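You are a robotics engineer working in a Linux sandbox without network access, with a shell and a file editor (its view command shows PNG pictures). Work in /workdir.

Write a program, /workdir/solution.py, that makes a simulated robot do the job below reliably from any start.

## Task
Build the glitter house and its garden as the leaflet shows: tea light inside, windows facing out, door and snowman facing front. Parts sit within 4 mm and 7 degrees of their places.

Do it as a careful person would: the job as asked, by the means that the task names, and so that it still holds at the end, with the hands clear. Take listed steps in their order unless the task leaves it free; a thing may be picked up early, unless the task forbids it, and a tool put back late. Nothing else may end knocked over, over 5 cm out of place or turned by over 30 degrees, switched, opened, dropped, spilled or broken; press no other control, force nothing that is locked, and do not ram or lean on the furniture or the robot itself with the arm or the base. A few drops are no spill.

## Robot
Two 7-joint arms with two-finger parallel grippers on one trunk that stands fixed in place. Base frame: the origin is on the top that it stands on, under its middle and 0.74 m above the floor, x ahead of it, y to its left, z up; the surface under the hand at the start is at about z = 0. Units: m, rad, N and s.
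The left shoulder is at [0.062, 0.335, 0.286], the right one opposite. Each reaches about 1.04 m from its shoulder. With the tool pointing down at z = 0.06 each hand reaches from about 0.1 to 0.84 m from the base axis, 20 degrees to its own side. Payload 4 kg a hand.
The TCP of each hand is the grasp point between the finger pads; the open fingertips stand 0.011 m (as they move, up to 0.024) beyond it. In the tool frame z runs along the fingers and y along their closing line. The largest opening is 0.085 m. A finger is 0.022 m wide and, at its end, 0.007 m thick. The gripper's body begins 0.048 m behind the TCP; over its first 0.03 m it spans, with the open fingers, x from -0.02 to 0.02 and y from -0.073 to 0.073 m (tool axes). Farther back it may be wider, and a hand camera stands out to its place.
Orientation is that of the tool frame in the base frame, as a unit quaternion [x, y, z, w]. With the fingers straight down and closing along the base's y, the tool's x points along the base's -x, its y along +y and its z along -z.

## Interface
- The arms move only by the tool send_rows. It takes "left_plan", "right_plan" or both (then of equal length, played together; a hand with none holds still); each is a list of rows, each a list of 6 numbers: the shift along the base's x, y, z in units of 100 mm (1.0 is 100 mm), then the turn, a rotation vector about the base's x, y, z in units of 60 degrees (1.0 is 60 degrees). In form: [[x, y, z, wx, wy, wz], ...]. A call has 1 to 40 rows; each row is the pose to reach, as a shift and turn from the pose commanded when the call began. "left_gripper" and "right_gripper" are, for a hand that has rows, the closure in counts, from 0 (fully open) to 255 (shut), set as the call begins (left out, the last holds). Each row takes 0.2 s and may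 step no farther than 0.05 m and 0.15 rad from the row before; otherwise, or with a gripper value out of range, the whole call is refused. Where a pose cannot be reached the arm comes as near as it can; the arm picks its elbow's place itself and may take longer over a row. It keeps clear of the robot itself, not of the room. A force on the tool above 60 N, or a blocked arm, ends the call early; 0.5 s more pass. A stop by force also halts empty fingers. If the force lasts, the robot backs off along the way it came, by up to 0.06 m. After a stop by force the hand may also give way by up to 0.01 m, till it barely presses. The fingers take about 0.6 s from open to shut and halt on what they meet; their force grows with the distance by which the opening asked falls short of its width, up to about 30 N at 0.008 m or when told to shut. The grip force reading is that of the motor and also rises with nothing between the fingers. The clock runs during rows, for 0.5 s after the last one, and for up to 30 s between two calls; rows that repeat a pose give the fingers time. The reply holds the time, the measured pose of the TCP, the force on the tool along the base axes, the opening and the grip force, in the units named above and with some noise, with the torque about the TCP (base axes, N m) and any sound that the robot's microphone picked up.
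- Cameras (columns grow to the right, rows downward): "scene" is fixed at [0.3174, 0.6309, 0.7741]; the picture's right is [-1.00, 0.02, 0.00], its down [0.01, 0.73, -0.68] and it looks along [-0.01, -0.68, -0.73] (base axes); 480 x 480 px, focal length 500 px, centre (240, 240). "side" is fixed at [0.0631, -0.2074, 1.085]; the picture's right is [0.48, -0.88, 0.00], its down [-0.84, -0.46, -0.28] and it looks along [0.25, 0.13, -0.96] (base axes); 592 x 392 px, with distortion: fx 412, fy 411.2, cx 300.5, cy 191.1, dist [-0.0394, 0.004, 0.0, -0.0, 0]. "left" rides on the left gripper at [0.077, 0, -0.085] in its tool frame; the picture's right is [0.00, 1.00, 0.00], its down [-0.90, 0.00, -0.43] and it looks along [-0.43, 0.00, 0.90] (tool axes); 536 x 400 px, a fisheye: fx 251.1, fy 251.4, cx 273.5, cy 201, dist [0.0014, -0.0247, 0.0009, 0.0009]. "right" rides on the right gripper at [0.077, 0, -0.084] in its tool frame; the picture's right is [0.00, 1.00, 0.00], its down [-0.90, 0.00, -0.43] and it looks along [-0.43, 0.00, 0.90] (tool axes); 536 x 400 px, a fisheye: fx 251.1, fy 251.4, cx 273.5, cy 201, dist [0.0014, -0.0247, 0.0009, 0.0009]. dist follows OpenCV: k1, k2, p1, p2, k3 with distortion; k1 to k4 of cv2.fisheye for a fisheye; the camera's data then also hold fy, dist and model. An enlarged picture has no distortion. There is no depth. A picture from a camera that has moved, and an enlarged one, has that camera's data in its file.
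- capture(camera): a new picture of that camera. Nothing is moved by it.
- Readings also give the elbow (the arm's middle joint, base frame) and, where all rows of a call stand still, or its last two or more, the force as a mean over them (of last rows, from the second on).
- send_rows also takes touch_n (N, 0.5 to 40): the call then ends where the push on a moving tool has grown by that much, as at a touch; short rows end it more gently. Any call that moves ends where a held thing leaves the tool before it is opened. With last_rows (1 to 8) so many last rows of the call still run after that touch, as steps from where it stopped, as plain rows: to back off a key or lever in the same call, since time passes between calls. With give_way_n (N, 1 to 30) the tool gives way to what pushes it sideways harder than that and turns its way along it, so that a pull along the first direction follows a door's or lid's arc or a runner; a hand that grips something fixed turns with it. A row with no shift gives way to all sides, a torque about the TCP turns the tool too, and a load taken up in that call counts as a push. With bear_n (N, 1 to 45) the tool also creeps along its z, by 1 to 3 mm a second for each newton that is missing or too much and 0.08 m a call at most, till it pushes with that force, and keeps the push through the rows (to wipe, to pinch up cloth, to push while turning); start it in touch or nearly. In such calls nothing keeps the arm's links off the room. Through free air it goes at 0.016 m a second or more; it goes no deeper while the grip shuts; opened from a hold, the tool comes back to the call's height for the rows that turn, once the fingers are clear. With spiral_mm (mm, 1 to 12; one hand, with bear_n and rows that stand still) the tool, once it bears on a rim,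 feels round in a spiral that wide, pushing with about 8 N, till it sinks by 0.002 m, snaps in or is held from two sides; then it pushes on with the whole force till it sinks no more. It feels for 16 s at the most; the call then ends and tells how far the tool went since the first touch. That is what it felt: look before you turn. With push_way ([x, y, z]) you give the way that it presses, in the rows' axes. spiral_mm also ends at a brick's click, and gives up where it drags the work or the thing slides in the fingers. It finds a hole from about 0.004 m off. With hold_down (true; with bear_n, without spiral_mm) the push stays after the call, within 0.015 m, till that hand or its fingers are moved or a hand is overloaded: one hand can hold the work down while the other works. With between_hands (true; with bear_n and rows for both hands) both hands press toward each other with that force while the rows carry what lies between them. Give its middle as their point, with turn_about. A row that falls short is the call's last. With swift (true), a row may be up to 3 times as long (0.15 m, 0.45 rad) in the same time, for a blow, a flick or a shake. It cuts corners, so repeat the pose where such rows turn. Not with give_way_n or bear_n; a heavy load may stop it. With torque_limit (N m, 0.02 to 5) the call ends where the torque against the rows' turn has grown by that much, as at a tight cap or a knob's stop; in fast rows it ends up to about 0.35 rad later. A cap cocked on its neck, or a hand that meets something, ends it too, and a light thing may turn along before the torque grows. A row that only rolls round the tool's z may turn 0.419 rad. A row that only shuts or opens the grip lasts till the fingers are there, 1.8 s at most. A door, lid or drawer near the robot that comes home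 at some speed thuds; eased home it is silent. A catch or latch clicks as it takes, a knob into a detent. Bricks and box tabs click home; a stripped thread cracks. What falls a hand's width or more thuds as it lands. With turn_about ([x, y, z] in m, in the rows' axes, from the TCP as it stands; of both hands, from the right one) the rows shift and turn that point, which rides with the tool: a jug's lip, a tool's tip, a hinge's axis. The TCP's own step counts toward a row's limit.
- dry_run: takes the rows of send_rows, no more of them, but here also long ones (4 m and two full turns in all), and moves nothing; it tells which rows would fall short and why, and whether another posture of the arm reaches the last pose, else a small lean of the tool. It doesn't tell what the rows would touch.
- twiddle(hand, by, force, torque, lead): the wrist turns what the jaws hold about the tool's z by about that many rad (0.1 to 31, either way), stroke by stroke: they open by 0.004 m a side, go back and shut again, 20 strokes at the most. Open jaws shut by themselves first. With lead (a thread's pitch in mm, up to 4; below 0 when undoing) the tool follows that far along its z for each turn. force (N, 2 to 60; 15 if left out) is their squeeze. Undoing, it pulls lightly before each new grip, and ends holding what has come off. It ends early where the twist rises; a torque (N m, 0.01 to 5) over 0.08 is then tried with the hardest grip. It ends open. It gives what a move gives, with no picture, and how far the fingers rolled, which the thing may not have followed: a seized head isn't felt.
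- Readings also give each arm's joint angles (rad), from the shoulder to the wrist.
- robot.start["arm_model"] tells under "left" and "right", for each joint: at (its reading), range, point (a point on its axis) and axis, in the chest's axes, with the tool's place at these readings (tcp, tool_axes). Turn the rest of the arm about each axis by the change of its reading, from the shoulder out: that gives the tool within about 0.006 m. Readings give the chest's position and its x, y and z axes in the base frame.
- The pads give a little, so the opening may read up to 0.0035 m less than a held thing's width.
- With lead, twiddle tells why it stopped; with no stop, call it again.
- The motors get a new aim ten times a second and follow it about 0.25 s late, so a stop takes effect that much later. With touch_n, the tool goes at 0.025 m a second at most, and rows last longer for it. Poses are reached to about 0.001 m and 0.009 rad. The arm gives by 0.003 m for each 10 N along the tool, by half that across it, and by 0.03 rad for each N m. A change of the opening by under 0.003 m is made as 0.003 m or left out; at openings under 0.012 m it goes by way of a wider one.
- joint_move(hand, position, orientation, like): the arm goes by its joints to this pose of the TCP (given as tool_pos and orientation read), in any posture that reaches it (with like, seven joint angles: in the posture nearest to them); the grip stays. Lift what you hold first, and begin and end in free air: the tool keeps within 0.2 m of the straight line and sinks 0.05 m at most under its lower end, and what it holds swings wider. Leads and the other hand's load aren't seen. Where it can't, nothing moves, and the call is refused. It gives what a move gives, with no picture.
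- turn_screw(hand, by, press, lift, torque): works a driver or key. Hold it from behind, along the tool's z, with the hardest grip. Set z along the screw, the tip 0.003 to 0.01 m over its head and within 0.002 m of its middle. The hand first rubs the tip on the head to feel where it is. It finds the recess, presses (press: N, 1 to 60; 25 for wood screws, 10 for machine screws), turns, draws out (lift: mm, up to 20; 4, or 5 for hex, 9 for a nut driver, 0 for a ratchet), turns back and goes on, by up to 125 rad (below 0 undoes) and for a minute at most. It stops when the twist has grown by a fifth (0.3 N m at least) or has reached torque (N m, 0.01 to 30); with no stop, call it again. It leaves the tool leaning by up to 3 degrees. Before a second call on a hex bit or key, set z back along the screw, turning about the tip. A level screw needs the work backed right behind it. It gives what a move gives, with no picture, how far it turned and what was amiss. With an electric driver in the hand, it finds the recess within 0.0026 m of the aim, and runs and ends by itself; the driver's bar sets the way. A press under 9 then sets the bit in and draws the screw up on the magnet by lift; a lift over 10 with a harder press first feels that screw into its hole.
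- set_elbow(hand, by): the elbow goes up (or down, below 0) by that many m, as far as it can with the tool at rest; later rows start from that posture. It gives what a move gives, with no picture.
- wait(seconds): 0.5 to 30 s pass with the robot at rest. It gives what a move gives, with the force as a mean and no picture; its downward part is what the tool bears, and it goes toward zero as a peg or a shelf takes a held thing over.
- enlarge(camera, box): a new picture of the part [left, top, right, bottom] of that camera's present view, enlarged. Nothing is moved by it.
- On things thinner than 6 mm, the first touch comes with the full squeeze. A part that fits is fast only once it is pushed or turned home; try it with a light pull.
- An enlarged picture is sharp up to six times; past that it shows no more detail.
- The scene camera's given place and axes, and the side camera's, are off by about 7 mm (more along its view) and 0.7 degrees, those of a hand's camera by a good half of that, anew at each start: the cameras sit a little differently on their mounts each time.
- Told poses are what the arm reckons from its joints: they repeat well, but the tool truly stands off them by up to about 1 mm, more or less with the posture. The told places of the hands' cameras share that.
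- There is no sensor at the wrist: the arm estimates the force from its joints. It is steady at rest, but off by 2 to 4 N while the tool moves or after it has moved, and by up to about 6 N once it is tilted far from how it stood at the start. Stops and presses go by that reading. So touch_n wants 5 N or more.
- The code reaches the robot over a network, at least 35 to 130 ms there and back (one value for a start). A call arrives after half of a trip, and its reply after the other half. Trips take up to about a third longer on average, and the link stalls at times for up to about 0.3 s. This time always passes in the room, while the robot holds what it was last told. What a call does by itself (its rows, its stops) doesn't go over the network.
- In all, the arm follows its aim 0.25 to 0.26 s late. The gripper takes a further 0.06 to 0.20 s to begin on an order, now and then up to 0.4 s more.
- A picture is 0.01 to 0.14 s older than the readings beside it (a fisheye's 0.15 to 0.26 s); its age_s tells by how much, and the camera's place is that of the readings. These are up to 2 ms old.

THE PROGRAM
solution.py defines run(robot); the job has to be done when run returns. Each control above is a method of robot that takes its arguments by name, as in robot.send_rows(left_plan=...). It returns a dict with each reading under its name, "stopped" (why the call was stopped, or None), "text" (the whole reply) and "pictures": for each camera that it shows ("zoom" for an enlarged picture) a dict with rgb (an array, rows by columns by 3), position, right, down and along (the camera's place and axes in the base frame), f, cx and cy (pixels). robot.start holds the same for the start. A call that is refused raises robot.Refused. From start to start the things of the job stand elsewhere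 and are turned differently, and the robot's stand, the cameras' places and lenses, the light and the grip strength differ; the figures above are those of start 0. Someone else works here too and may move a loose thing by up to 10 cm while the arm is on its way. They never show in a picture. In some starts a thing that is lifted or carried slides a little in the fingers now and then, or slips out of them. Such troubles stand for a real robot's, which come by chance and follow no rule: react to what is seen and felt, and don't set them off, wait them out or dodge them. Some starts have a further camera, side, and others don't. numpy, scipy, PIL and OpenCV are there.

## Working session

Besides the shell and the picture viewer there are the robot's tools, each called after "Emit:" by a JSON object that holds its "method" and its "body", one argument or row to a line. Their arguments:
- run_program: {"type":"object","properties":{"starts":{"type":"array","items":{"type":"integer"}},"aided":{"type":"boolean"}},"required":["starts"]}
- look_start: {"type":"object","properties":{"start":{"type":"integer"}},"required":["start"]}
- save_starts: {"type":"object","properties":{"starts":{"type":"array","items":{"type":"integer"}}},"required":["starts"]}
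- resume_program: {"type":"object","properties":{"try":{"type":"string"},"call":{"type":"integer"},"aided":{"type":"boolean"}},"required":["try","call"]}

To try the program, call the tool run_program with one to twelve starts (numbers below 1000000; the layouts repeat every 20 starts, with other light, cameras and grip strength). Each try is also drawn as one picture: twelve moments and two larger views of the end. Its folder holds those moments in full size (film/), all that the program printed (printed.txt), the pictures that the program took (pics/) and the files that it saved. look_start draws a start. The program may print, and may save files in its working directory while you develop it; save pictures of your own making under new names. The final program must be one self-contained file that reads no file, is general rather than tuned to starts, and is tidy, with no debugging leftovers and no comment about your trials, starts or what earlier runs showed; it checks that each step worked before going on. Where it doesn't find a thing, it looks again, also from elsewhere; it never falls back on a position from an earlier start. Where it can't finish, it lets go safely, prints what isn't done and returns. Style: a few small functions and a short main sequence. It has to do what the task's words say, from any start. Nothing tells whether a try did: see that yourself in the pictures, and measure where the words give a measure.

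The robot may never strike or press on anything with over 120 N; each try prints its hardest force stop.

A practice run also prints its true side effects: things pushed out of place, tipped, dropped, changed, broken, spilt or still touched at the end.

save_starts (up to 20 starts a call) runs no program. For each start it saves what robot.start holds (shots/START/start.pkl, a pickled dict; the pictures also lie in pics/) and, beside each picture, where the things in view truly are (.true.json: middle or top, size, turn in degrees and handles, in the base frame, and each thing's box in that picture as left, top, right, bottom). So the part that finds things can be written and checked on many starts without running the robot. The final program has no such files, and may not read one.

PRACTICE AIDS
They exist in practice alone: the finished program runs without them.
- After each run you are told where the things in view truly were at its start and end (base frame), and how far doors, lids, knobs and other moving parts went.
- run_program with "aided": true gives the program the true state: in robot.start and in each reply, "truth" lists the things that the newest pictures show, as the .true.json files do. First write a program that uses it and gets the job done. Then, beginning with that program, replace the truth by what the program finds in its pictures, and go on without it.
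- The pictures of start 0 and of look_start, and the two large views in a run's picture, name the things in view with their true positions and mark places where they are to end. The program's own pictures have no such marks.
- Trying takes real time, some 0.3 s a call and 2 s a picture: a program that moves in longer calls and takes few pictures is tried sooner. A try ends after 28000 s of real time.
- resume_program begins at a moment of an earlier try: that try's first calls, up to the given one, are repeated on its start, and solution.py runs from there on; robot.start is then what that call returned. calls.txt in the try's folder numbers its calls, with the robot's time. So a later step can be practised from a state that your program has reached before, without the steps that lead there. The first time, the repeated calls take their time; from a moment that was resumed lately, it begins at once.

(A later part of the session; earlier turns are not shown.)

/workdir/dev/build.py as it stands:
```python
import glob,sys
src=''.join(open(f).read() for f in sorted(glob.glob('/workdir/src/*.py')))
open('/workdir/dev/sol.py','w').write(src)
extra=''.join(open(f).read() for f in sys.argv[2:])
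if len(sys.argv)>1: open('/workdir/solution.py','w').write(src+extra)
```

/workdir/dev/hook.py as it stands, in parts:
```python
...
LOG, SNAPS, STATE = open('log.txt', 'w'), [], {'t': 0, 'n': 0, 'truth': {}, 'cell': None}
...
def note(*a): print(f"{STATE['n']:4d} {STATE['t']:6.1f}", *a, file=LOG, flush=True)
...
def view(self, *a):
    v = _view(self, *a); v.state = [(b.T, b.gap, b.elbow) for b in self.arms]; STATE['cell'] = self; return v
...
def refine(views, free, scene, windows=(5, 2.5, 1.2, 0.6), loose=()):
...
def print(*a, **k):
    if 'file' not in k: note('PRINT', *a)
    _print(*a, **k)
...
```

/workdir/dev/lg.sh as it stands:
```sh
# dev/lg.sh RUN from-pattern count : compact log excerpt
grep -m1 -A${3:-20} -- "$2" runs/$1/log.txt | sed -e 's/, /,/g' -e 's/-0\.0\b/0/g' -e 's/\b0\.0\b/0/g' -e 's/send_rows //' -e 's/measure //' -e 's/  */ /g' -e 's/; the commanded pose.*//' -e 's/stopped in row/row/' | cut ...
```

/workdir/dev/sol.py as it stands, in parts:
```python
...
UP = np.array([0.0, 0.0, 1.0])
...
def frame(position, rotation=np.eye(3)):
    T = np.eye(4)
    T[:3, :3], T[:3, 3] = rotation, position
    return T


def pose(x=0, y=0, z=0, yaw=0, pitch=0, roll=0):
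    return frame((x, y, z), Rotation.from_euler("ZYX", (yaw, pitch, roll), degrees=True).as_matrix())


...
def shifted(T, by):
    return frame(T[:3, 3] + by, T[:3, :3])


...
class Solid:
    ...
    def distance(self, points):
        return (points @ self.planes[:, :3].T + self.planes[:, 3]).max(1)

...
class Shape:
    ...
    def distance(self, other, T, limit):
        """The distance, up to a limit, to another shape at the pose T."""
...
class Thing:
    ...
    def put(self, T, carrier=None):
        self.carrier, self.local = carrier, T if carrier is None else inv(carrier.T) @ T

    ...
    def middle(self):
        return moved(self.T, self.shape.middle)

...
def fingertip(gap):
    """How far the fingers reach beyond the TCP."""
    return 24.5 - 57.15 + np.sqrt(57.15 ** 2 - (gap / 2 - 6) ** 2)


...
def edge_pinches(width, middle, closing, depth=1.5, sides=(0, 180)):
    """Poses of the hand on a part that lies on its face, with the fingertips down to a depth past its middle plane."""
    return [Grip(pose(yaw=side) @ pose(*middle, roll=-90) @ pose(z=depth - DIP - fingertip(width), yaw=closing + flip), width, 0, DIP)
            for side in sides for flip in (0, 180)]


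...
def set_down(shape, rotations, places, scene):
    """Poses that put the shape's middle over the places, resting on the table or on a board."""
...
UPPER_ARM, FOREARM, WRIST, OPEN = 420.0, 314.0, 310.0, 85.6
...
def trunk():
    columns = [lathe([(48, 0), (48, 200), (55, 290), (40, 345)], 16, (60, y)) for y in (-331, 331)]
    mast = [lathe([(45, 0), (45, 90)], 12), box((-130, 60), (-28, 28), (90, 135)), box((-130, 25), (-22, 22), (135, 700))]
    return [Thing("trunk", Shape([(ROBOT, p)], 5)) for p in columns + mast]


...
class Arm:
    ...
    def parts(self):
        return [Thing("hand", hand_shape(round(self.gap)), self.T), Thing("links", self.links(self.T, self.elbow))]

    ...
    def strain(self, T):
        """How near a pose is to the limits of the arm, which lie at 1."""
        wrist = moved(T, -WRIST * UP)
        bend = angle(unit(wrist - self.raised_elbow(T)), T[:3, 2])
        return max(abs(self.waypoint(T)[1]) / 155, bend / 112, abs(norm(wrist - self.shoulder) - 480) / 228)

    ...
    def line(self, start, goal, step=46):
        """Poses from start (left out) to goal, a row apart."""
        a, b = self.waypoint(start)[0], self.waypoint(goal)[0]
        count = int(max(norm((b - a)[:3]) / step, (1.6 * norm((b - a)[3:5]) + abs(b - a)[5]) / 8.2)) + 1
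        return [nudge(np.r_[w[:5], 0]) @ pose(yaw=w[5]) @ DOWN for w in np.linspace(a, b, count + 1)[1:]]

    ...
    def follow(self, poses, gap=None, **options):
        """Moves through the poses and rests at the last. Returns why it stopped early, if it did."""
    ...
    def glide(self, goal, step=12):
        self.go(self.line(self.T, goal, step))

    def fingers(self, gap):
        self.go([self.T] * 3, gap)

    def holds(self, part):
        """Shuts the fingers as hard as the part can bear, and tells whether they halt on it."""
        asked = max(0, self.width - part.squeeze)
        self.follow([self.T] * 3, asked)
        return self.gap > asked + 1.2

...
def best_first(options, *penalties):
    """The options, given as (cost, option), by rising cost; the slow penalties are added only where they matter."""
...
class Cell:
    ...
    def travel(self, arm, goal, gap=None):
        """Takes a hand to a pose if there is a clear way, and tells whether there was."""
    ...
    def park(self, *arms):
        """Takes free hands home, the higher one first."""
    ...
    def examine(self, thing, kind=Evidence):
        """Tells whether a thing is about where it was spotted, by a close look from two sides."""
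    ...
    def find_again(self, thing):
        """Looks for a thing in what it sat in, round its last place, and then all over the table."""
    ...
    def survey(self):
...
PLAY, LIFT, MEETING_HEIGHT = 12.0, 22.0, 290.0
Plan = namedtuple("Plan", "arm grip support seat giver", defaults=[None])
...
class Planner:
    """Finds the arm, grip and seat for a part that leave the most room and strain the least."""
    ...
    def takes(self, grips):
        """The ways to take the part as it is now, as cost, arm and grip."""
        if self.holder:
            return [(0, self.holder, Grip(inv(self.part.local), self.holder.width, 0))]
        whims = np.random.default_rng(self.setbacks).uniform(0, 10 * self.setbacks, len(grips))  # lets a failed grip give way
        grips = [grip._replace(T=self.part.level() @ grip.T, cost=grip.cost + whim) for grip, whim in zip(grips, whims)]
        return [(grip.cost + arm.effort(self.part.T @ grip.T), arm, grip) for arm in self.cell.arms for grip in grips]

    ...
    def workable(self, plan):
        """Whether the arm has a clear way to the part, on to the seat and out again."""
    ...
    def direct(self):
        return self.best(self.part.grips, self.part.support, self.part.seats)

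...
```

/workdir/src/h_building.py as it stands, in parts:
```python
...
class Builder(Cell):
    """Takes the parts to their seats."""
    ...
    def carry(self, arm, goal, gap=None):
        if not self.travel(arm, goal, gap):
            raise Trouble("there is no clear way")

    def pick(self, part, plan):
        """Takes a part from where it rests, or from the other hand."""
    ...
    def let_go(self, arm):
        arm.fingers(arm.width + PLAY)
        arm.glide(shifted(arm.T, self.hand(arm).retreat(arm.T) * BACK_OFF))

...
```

```bash
cd /workdir/dev; cat > hook_pinch.py <<'EOF'


# ---- development hook: lays a gable flat and tries edge pinches on it
def _run(robot):
    b = Builder(robot); b.survey(); wall = b.parts[1]; b.park(*b.arms)
    plan = Planner(b, wall, 0).direct(); b.pick(wall, plan); arm = plan.arm
    spot = max(itertools.product(range(150, 480, 30), range(-80, 520, 30)), key=lambda s: min(t.shape.distance(wall.shape, inv(t.T) @ pose(*s, 20) @ pose(roll=90) @ frame(-wall.shape.middle), 70) for t in b.scene + trunk() if t is not wall) - abs(s[1] - 300) / 50 - abs(s[0] - 300) / 50)
    note('SPOT', spot)
    for yaw in range(0, 360, 45):
        T = set_down(wall.shape, pose(yaw=yaw, roll=55)[None, :3, :3], np.array([spot]), [])[0]
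        goal = shifted(T @ inv(wall.local), 30 * UP)
        if arm.strain(goal) < 0.9 and b.travel(arm, goal): break
    arm.glide(shifted(arm.T, -28 * UP)); wall.put(wall.T); b.let_go(arm); b.find_again(wall)
    rng, results = np.random.default_rng(1), {}
    for k in range(24):
        dip, lean = [(1.3, 0), (3, 0), (5, 0), (3, 12)][k % 4]
        b.park(*b.arms)
        grips = [g._replace(dip=dip) for g in wall.spare_grips]
        if lean:
            tip = fingertip(72)
            grips = [g._replace(T=max((g.T @ pose(z=tip - 11 * np.sin(np.radians(lean))) @ pose(pitch=s * lean) @ pose(z=-tip) for s in (1, -1)), key=lambda T: -T[2, 3])) for g in grips]
        pl = Planner(b, wall, k)
        ranked = best_first([(c, Plan(a, g, b.table, wall.T)) for c, a, g in pl.takes(grips)], pl.tight_at_start)
        plan = next((p for p in ranked if pl.workable(p)), None)
        if not plan: note('TRIAL none'); continue
        try:
            b.pick(wall, plan); ok = plan.arm.holds(wall)
            plan.arm.glide(shifted(plan.arm.T, 30 * UP), 20); ok = ok and plan.arm.holds(wall)
            plan.arm.glide(shifted(plan.arm.T, -(LIFT + 29) * UP), 10); wall.put(wall.T); b.let_go(plan.arm)
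        except Trouble: ok = False; wall.put(wall.T)
        note('TRIAL', dip, lean, plan.arm.side, ok); results.setdefault((dip, lean), []).append(int(ok))
        if not b.examine(wall): b.find_again(wall)
    print(results)
EOF
python3 build.py x hook.py hook_pinch.py
```

```text
(no output)
```

Emit:
{"method": "run_program", "body": {
  "starts": [154,9],
  "aided": true
}}

```text
start 154: the program ran to its end; ended at 253 s after 113 calls; force stops 0; side effects: none; picture: runs/034_start154/film.png
truly, at the start (base frame, m): snowy base middle [0.25, -0.08, 0.013], turned -84.0 degrees; battery tea light middle [0.231, 0.146, 0.037], turned 10.0 degrees; door wall middle [0.324, 0.245, 0.066], turned -90.0 degrees; back wall middle [0.38, 0.245, 0.066], turned -90.0 degrees; side wall middle [0.328, 0.133, 0.042], turned -90.0 degrees; side wall middle [0.38, 0.133, 0.042], turned -90.0 degrees; house roof middle [0.446, -0.391, 0.049], turned 92.0 degrees; green tree half middle [0.203, -0.327, 0.057], turned -90.0 degrees; teal tree half middle [0.315, -0.327, 0.057], turned -90.0 degrees; green tree half middle [0.259, -0.327, 0.057], turned -90.0 degrees; teal tree half middle [0.371, -0.327, 0.057], turned -90.0 degrees; picket fence middle [0.213, 0.245, 0.029], turned -90.0 degrees; picket fence middle [0.268, 0.245, 0.029], turned -90.0 degrees; snowman body middle [0.286, -0.557, 0.025], turned -141.0 degrees; snowman head middle [0.067, -0.411, 0.015], turned 43.0 degrees; street lamp middle [0.213, -0.483, 0.053], turned -90.0 degrees
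truly, at the end (base frame, m): snowy base middle [0.25, -0.08, 0.013], turned -84.0 degrees; battery tea light middle [0.231, 0.146, 0.037], turned 10.0 degrees; door wall middle [0.325, 0.245, 0.066], turned -90.0 degrees; back wall middle [0.305, 0.453, 0.002], turned 46.0 degrees; side wall middle [0.328, 0.133, 0.042], turned -90.0 degrees; side wall middle [0.38, 0.133, 0.042], turned -90.0 degrees; house roof middle [0.446, -0.391, 0.049], turned 92.0 degrees; green tree half middle [0.203, -0.327, 0.057], turned -90.0 degrees; teal tree half middle [0.315, -0.327, 0.057], turned -90.0 degrees; green tree half middle [0.259, -0.327, 0.057], turned -90.0 degrees; teal tree half middle [0.371, -0.327, 0.057], turned -90.0 degrees; picket fence middle [0.214, 0.245, 0.029], turned -90.0 degrees; picket fence middle [0.269, 0.245, 0.029], turned -90.0 degrees; snowman body middle [0.286, -0.557, 0.025], turned -141.0 degrees; snowman head middle [0.067, -0.411, 0.015], turned 43.0 degrees; street lamp middle [0.213, -0.483, 0.053], turned -90.0 degrees
{}

start 9: the program ran to its end; ended at 366 s after 166 calls; force stops 0; side effects: none; picture: runs/034_start9/film.png
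truly, at the start (base frame, m): snowy base middle [0.309, -0.108, 0.013], turned -74.0 degrees; battery tea light middle [0.231, 0.115, 0.037], turned -104.0 degrees; door wall middle [0.372, 0.246, 0.066], turned -94.0 degrees; back wall middle [0.428, 0.242, 0.066], turned -94.0 degrees; side wall middle [0.367, 0.134, 0.042], turned -94.0 degrees; side wall middle [0.419, 0.13, 0.042], turned -94.0 degrees; house roof middle [0.457, -0.454, 0.049], turned -164.0 degrees; green tree half middle [0.253, -0.327, 0.057], turned -90.0 degrees; teal tree half middle [0.365, -0.327, 0.057], turned -90.0 degrees; green tree half middle [0.309, -0.327, 0.057], turned -90.0 degrees; teal tree half middle [0.421, -0.327, 0.057], turned -90.0 degrees; picket fence middle [0.261, 0.255, 0.029], turned -94.0 degrees; picket fence middle [0.316, 0.25, 0.029], turned -94.0 degrees; snowman body middle [0.181, -0.496, 0.025], turned 82.0 degrees; snowman head middle [0.468, -0.303, 0.015], turned 121.0 degrees; street lamp middle [0.263, -0.483, 0.053], turned -90.0 degrees
truly, at the end (base frame, m): snowy base middle [0.309, -0.108, 0.013], turned -74.0 degrees; battery tea light middle [0.231, 0.115, 0.037], turned -104.0 degrees; door wall middle [0.372, 0.246, 0.066], turned -94.0 degrees; back wall middle [0.36, 0.487, 0.002], turned 31.0 degrees; side wall middle [0.367, 0.134, 0.042], turned -94.0 degrees; side wall middle [0.419, 0.13, 0.042], turned -94.0 degrees; house roof middle [0.457, -0.454, 0.049], turned -164.0 degrees; green tree half middle [0.253, -0.327, 0.057], turned -90.0 degrees; teal tree half middle [0.365, -0.327, 0.057], turned -90.0 degrees; green tree half middle [0.309, -0.327, 0.057], turned -90.0 degrees; teal tree half middle [0.421, -0.327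, 0.057], turned -90.0 degrees; picket fence middle [0.261, 0.255, 0.029], turned -94.0 degrees; picket fence middle [0.316, 0.25, 0.029], turned -94.0 degrees; snowman body middle [0.181, -0.496, 0.025], turned 82.0 degrees; snowman head middle [0.468, -0.303, 0.015], turned 121.0 degrees; street lamp middle [0.263, -0.483, 0.053], turned -90.0 degrees
{(1.3, 0): [0], (3, 0): [0]}
```

```bash
cd /workdir; bash dev/lg.sh 034_start154 "SPOT" 12 190; bash dev/lg.sh 034_start9 "SPOT" 34 190 | tail -26
```

```text
 90 184.6 SPOT (300,460)
 105 224.0 spot #11 back wall 0.30 [263.3,495.3,1.3,85.3,34.8,35.3]
 108 235.0 fit_closely #12 examine back wall 0.76 1v True col 0.76 [263.3,495.6,0.6,83.5,35.8,35.1] true[-0.7,-0.9,0.4] y46.0/46 t90/89.0
 111 244.6 fit_closely #13 examine back wall 0.79 2v True col 0.77 [262.8,495.1,0.1,83.9,35.9,35.7] true[-0.5,-0.6,1.2] y46.0/46 t90/89.4
 111 244.6 find_again back wall
 113 252.7 TRIAL none
 113 252.7 TRIAL none
 113 252.7 TRIAL none
 113 252.7 TRIAL none
 113 252.7 TRIAL none
 113 252.7 TRIAL none
 113 252.7 TRIAL none
 113 252.7 TRIAL none
 120 253.7 fit_closely #15 examine back wall 0.09 1v False col 0.61 [364.8,496.4,65.8,121.8,-43.2,-40.2] true[59.7,-7.4,-30.4] y46.0/-46 t90/124.1
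 123 260.8 fit_closely #16 examine back wall 0.06 2v False col 0.35 [380.7,464.4,5.6,78.5,-55.4,-64.8] true[61.3,10.0,-4.4] y46.0/-77 t90/89.3
 129 270.6 spot #17 back wall 0.47 [342.0,502.0,2.9,85.2,35.7,37.1]
 132 282.1 fit_closely #18 examine back wall 0.89 1v True col 0.83 [341.9,503.1,1.5,84.9,35.5,35.9] true[-0.5,-0.5,0.5] y46.0/46 t90/90.0
 135 291.6 fit_closely #19 examine back wall 0.87 2v True col 0.80 [342.1,503.5,1.3,84.8,35.6,35.7] true[-0.7,-0.9,0.7] y46.0/46 t90/90.0
 135 291.6 find_again back wall
 141 304.7 #20 check back wall 0.98 d[0.2,-0.4,0.4,0,0,0.2] true[-1.1,-0.8,1.1] y46.0/46 t90/90.0
 144 309.8 SHORT [-1.5 -1. 10.1] 0.2 [-11. 35. 7. 125. -12. 20. -85.] 4
 144 309.8 left gap 0 23.4 F [-6.9,-2.9,27.0] z 23.8 
 146 314.0 SHORT [ 1.7 0.3 -10.2] 0.2 [ -8. 28. 11. 123. -10. 29. -87.] 6
 146 314.0 pick RAISED Trouble the arm fell short
 146 314.0 TRIAL 3 0 left False
 149 317.7 fit_closely #21 examine back wall 0.26 1v False col 0.74 [338.8,523.8,0.9,87.4,24.8,23.9] true[-9.5,14.2,1.1] y31.0/31 t90/90.0
 152 324.8 fit_closely #22 examine back wall 0.2 2v False col 0.71 [332.8,524.1,11.8,86.2,21.3,40.1] true[-10.2,9.0,-13.5] y31.0/40 t90/86.4
 158 334.6 spot #23 back wall 0.39 [329.4,539.7,3.3,87.8,25.9,23.7]
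 161 345.8 fit_closely #24 examine back wall 0.98 1v True col 0.78 [328.2,539.0,1.9,87.8,24.2,24.6] true[1.1,-1.0,0.3] y31.0/31 t90/90.2
 164 355.4 fit_closely #25 examine back wall 0.9 2v True col 0.77 [329.0,538.9,1.1,87.7,24.4,24.4] true[0.3,-1.0,1.0] y31.0/31 t90/90.1
 164 355.4 find_again back wall
 166 366.2 TRIAL none
 166 366.2 TRIAL none
 166 366.2 TRIAL none
 166 366.2 TRIAL none
 166 366.2 TRIAL none
 166 366.2 TRIAL none
 166 366.2 TRIAL none
 166 366.2 TRIAL none
```

```bash
cd /workdir/dev; cat > hook_pinch.py <<'EOF'


# ---- development hook: lays a gable flat and tries edge pinches on it
def by_truth(b, wall):
    b.view(b.arms[0], wall.middle(), 200)
    q = [q for q in STATE['truth'] if q['name'] == wall.name]
    if not q or q[0]['tilt'] < 88: return b.find_again(wall)
    q = q[0]; c = np.array(q['centre']) * 1000
    wall.put(pose(c[0], c[1], round(c[2]) - 0.5, q['yaw'], roll=90 * np.sign(wall.T[2, 1])) @ frame(-wall.shape.middle))
    return q

def _run(robot):
    b = Builder(robot); b.survey(); wall = b.parts[1]; b.park(*b.arms)
    plan = Planner(b, wall, 0).direct(); b.pick(wall, plan); arm = plan.arm
    spot = (330, 470)
    for yaw in range(135, 500, 45):
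        T = set_down(wall.shape, pose(yaw=yaw, roll=55)[None, :3, :3], np.array([spot]), [])[0]
        goal = shifted(T @ inv(wall.local), 30 * UP)
        if arm.strain(goal) < 0.9 and b.travel(arm, goal): break
    arm.glide(shifted(arm.T, -28 * UP)); wall.put(wall.T); b.let_go(arm); b.find_again(wall)
    results = {}
    for k in range(len(VARIANTS) * 3):
        width, dip, asks = v = VARIANTS[k % len(VARIANTS)]
        by_truth(b, wall)
        shift = (width - 72) / (2 * np.tan(np.radians(22.5)))
        grips = [g for s in (1, -1) for g in edge_pinches(width, (s * (16 - shift * 0.383), 0, 94 - shift * 0.924), 90 + s * 22.5)]
        pl = Planner(b, wall, k)
        ranked = best_first([(c, Plan(a, g, b.table, wall.T)) for c, a, g in pl.takes(grips)], pl.tight_at_start)
        plan = next((p for p in ranked if pl.workable(p)), None)
        if not plan: note('TRIAL none'); continue
        arm, grip = plan.arm, plan.grip; z = wall.T[2, 3]
        b.carry(arm, shifted(wall.T @ grip.T, 60 * UP), OPEN)
        refine([b.view(arm, wall.middle(), 100)], [(wall, (2, 0, 2, 0, 2, 0))], b.scene)
        goal = wall.T @ grip.T @ pose(z=dip); arm.glide(shifted(goal, 15 * UP), 46); arm.glide(goal, 10); here = arm.T; trace = []
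        for ask in asks:
            arm.follow([arm.T] * 2, ask and width + ask); trace.append(round(arm.gap, 1))
        b.view(arm, arm.T[:3, 3], 70)
        arm.follow(arm.line(arm.T, shifted(here, 40 * UP), 6)); trace.append(round(arm.gap, 1))
        b.view(arm, wall.middle(), 200); q = [q for q in STATE['truth'] if q['name'] == wall.name][0]; ok = q['centre'][2] > 0.012
        note('TRIAL', v, arm.side, ok, trace, np.round(np.array(q['centre']) * 1000 - wall.middle()), q['tilt']); results.setdefault(str(v), []).append(int(ok))
        if ok: arm.follow(arm.line(arm.T, shifted(here, 3 * UP), 10))
        arm.fingers(OPEN); arm.follow(arm.line(arm.T, shifted(here, 150 * UP), 30))
    print(results)
VARIANTS = [(72, 2.5, (-2,)), (72, 2.5, (6, 2.5, -1)), (76, 2.5, (-3,)), (76, 2.5, (0,)), (72, 5, (-3,))]
EOF
python3 build.py x hook.py hook_pinch.py
```

```text
(no output)
```

Emit:
{"method": "run_program", "body": {
  "starts": [9],
  "aided": true
}}

```text
start 9: the program ran to its end; ended at 470 s after 318 calls; force stops 0; side effects: none; picture: runs/035_start9/film.png
truly, at the start (base frame, m): snowy base middle [0.309, -0.108, 0.013], turned -74.0 degrees; battery tea light middle [0.231, 0.115, 0.037], turned -104.0 degrees; door wall middle [0.372, 0.246, 0.066], turned -94.0 degrees; back wall middle [0.428, 0.242, 0.066], turned -94.0 degrees; side wall middle [0.367, 0.134, 0.042], turned -94.0 degrees; side wall middle [0.419, 0.13, 0.042], turned -94.0 degrees; house roof middle [0.457, -0.454, 0.049], turned -164.0 degrees; green tree half middle [0.253, -0.327, 0.057], turned -90.0 degrees; teal tree half middle [0.365, -0.327, 0.057], turned -90.0 degrees; green tree half middle [0.309, -0.327, 0.057], turned -90.0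 degrees; teal tree half middle [0.421, -0.327, 0.057], turned -90.0 degrees; picket fence middle [0.261, 0.255, 0.029], turned -94.0 degrees; picket fence middle [0.316, 0.25, 0.029], turned -94.0 degrees; snowman body middle [0.181, -0.496, 0.025], turned 82.0 degrees; snowman head middle [0.468, -0.303, 0.015], turned 121.0 degrees; street lamp middle [0.263, -0.483, 0.053], turned -90.0 degrees
truly, at the end (base frame, m): snowy base middle [0.309, -0.108, 0.013], turned -74.0 degrees; battery tea light middle [0.232, 0.106, 0.037], turned -104.0 degrees; door wall middle [0.371, 0.238, 0.066], turned -93.0 degrees; back wall middle [0.286, 0.373, 0.002], turned 161.0 degrees; side wall middle [0.369, 0.127, 0.042], turned -94.0 degrees; side wall middle [0.421, 0.124, 0.042], turned -93.0 degrees; house roof middle [0.457, -0.454, 0.049], turned -164.0 degrees; green tree half middle [0.253, -0.327, 0.057], turned -90.0 degrees; teal tree half middle [0.365, -0.327, 0.057], turned -90.0 degrees; green tree half middle [0.309, -0.327, 0.057], turned -90.0 degrees; teal tree half middle [0.421, -0.327, 0.057], turned -90.0 degrees; picket fence middle [0.261, 0.246, 0.029], turned -94.0 degrees; picket fence middle [0.316, 0.242, 0.029], turned -94.0 degrees; snowman body middle [0.181, -0.496, 0.025], turned 82.0 degrees; snowman head middle [0.468, -0.303, 0.015], turned 121.0 degrees; street lamp middle [0.263, -0.483, 0.053], turned -90.0 degrees
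{'(72, 2.5, (-2,))': [1, 0, 0], '(72, 2.5, (6, 2.5, -1))': [0, 0, 0], '(76, 2.5, (-3,))': [0, 0, 0], '(76, 2.5, (0,))': [0, 0, 0], '(72, 5, (-3,))': [0, 0, 0]}
```

```bash
cd /workdir; grep "TRIAL\|Error" $(ls -d runs/*_start9 | tail -1)/log.txt | cut -c12-170
```

```text
 TRIAL (72, 2.5, (-2,)) left True [70.3, 69.9] [-0.  1. 26.] 69
 TRIAL (72, 2.5, (6, 2.5, -1)) left False [77.9, 74.5, 71.4, 71.1] [-0.  1.  0.] 90
 TRIAL (76, 2.5, (-3,)) left False [73.3, 73.0] [-1. -1.  0.] 90
 TRIAL (76, 2.5, (0,)) left False [0.0, 0.0] [-22. -35.   0.] 90
 TRIAL (72, 5, (-3,)) left False [68.8, 68.4] [-2. -6.  0.] 90
 TRIAL (72, 2.5, (-2,)) left False [63.8, 69.9] [-2. -5.  0.] 90
 TRIAL (72, 2.5, (6, 2.5, -1)) left False [77.9, 74.5, 71.4, 71.1] [-1. -1.  0.] 90
 TRIAL (76, 2.5, (-3,)) left False [63.8, 73.3] [ -2. -10.   0.] 90
 TRIAL (76, 2.5, (0,)) left False [0.4, 0.0] [-14. -37.   0.] 90
 TRIAL (72, 5, (-3,)) left False [71.4, 68.4] [-0. -6.  0.] 90
 TRIAL (72, 2.5, (-2,)) left False [70.3, 70.3] [-0. -1.  0.] 90
 TRIAL (72, 2.5, (6, 2.5, -1)) left False [77.1, 74.5, 71.4, 71.1] [-0. -1.  0.] 90
 TRIAL (76, 2.5, (-3,)) left False [81.7, 73.0] [-5. -6.  0.] 90
 TRIAL (76, 2.5, (0,)) left False [74.1, 0.0] [-1. -4.  0.] 90
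 TRIAL (72, 5, (-3,)) left False [70.3, 70.3] [-2. -4.  0.] 90
```

```bash
cd /workdir/dev; python3 - <<'EOF'
import glob,cv2,numpy as np
f=sorted(glob.glob('/workdir/runs/035_start9/pics/*_zoom.png'),key=lambda f:int(f.split('/')[-1].split('_')[0]))
f=f[-60:]
ims=[cv2.rotate((255*(cv2.imread(f[4*k+2])/255.)**0.6).astype(np.uint8),cv2.ROTATE_180) for k in (0,1,2,5,7,13)]
ims=[cv2.resize(i,(500,500))[90:400] for i in ims]
cv2.imwrite('/workdir/pics/t.png',np.vstack([np.hstack(ims[:3]),np.hstack(ims[3:])]))
EOF
```

```text
(no output)
```

View /workdir/pics/t.png

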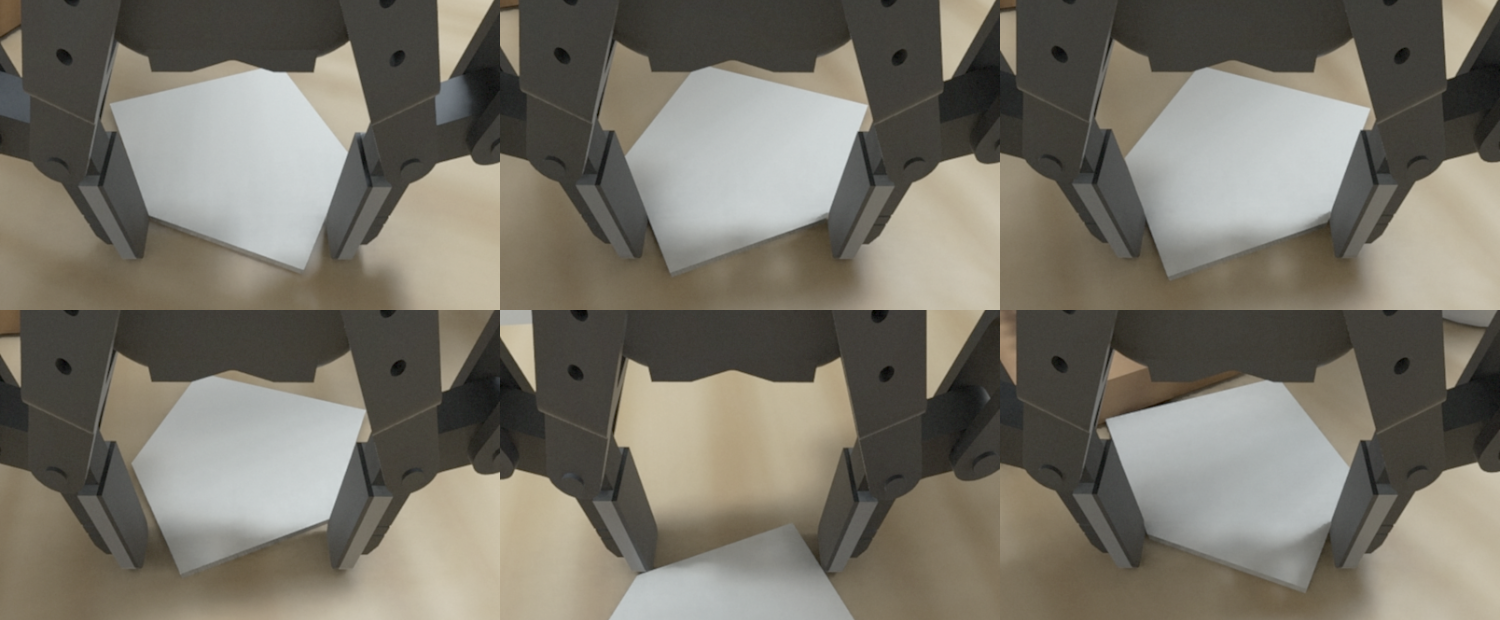

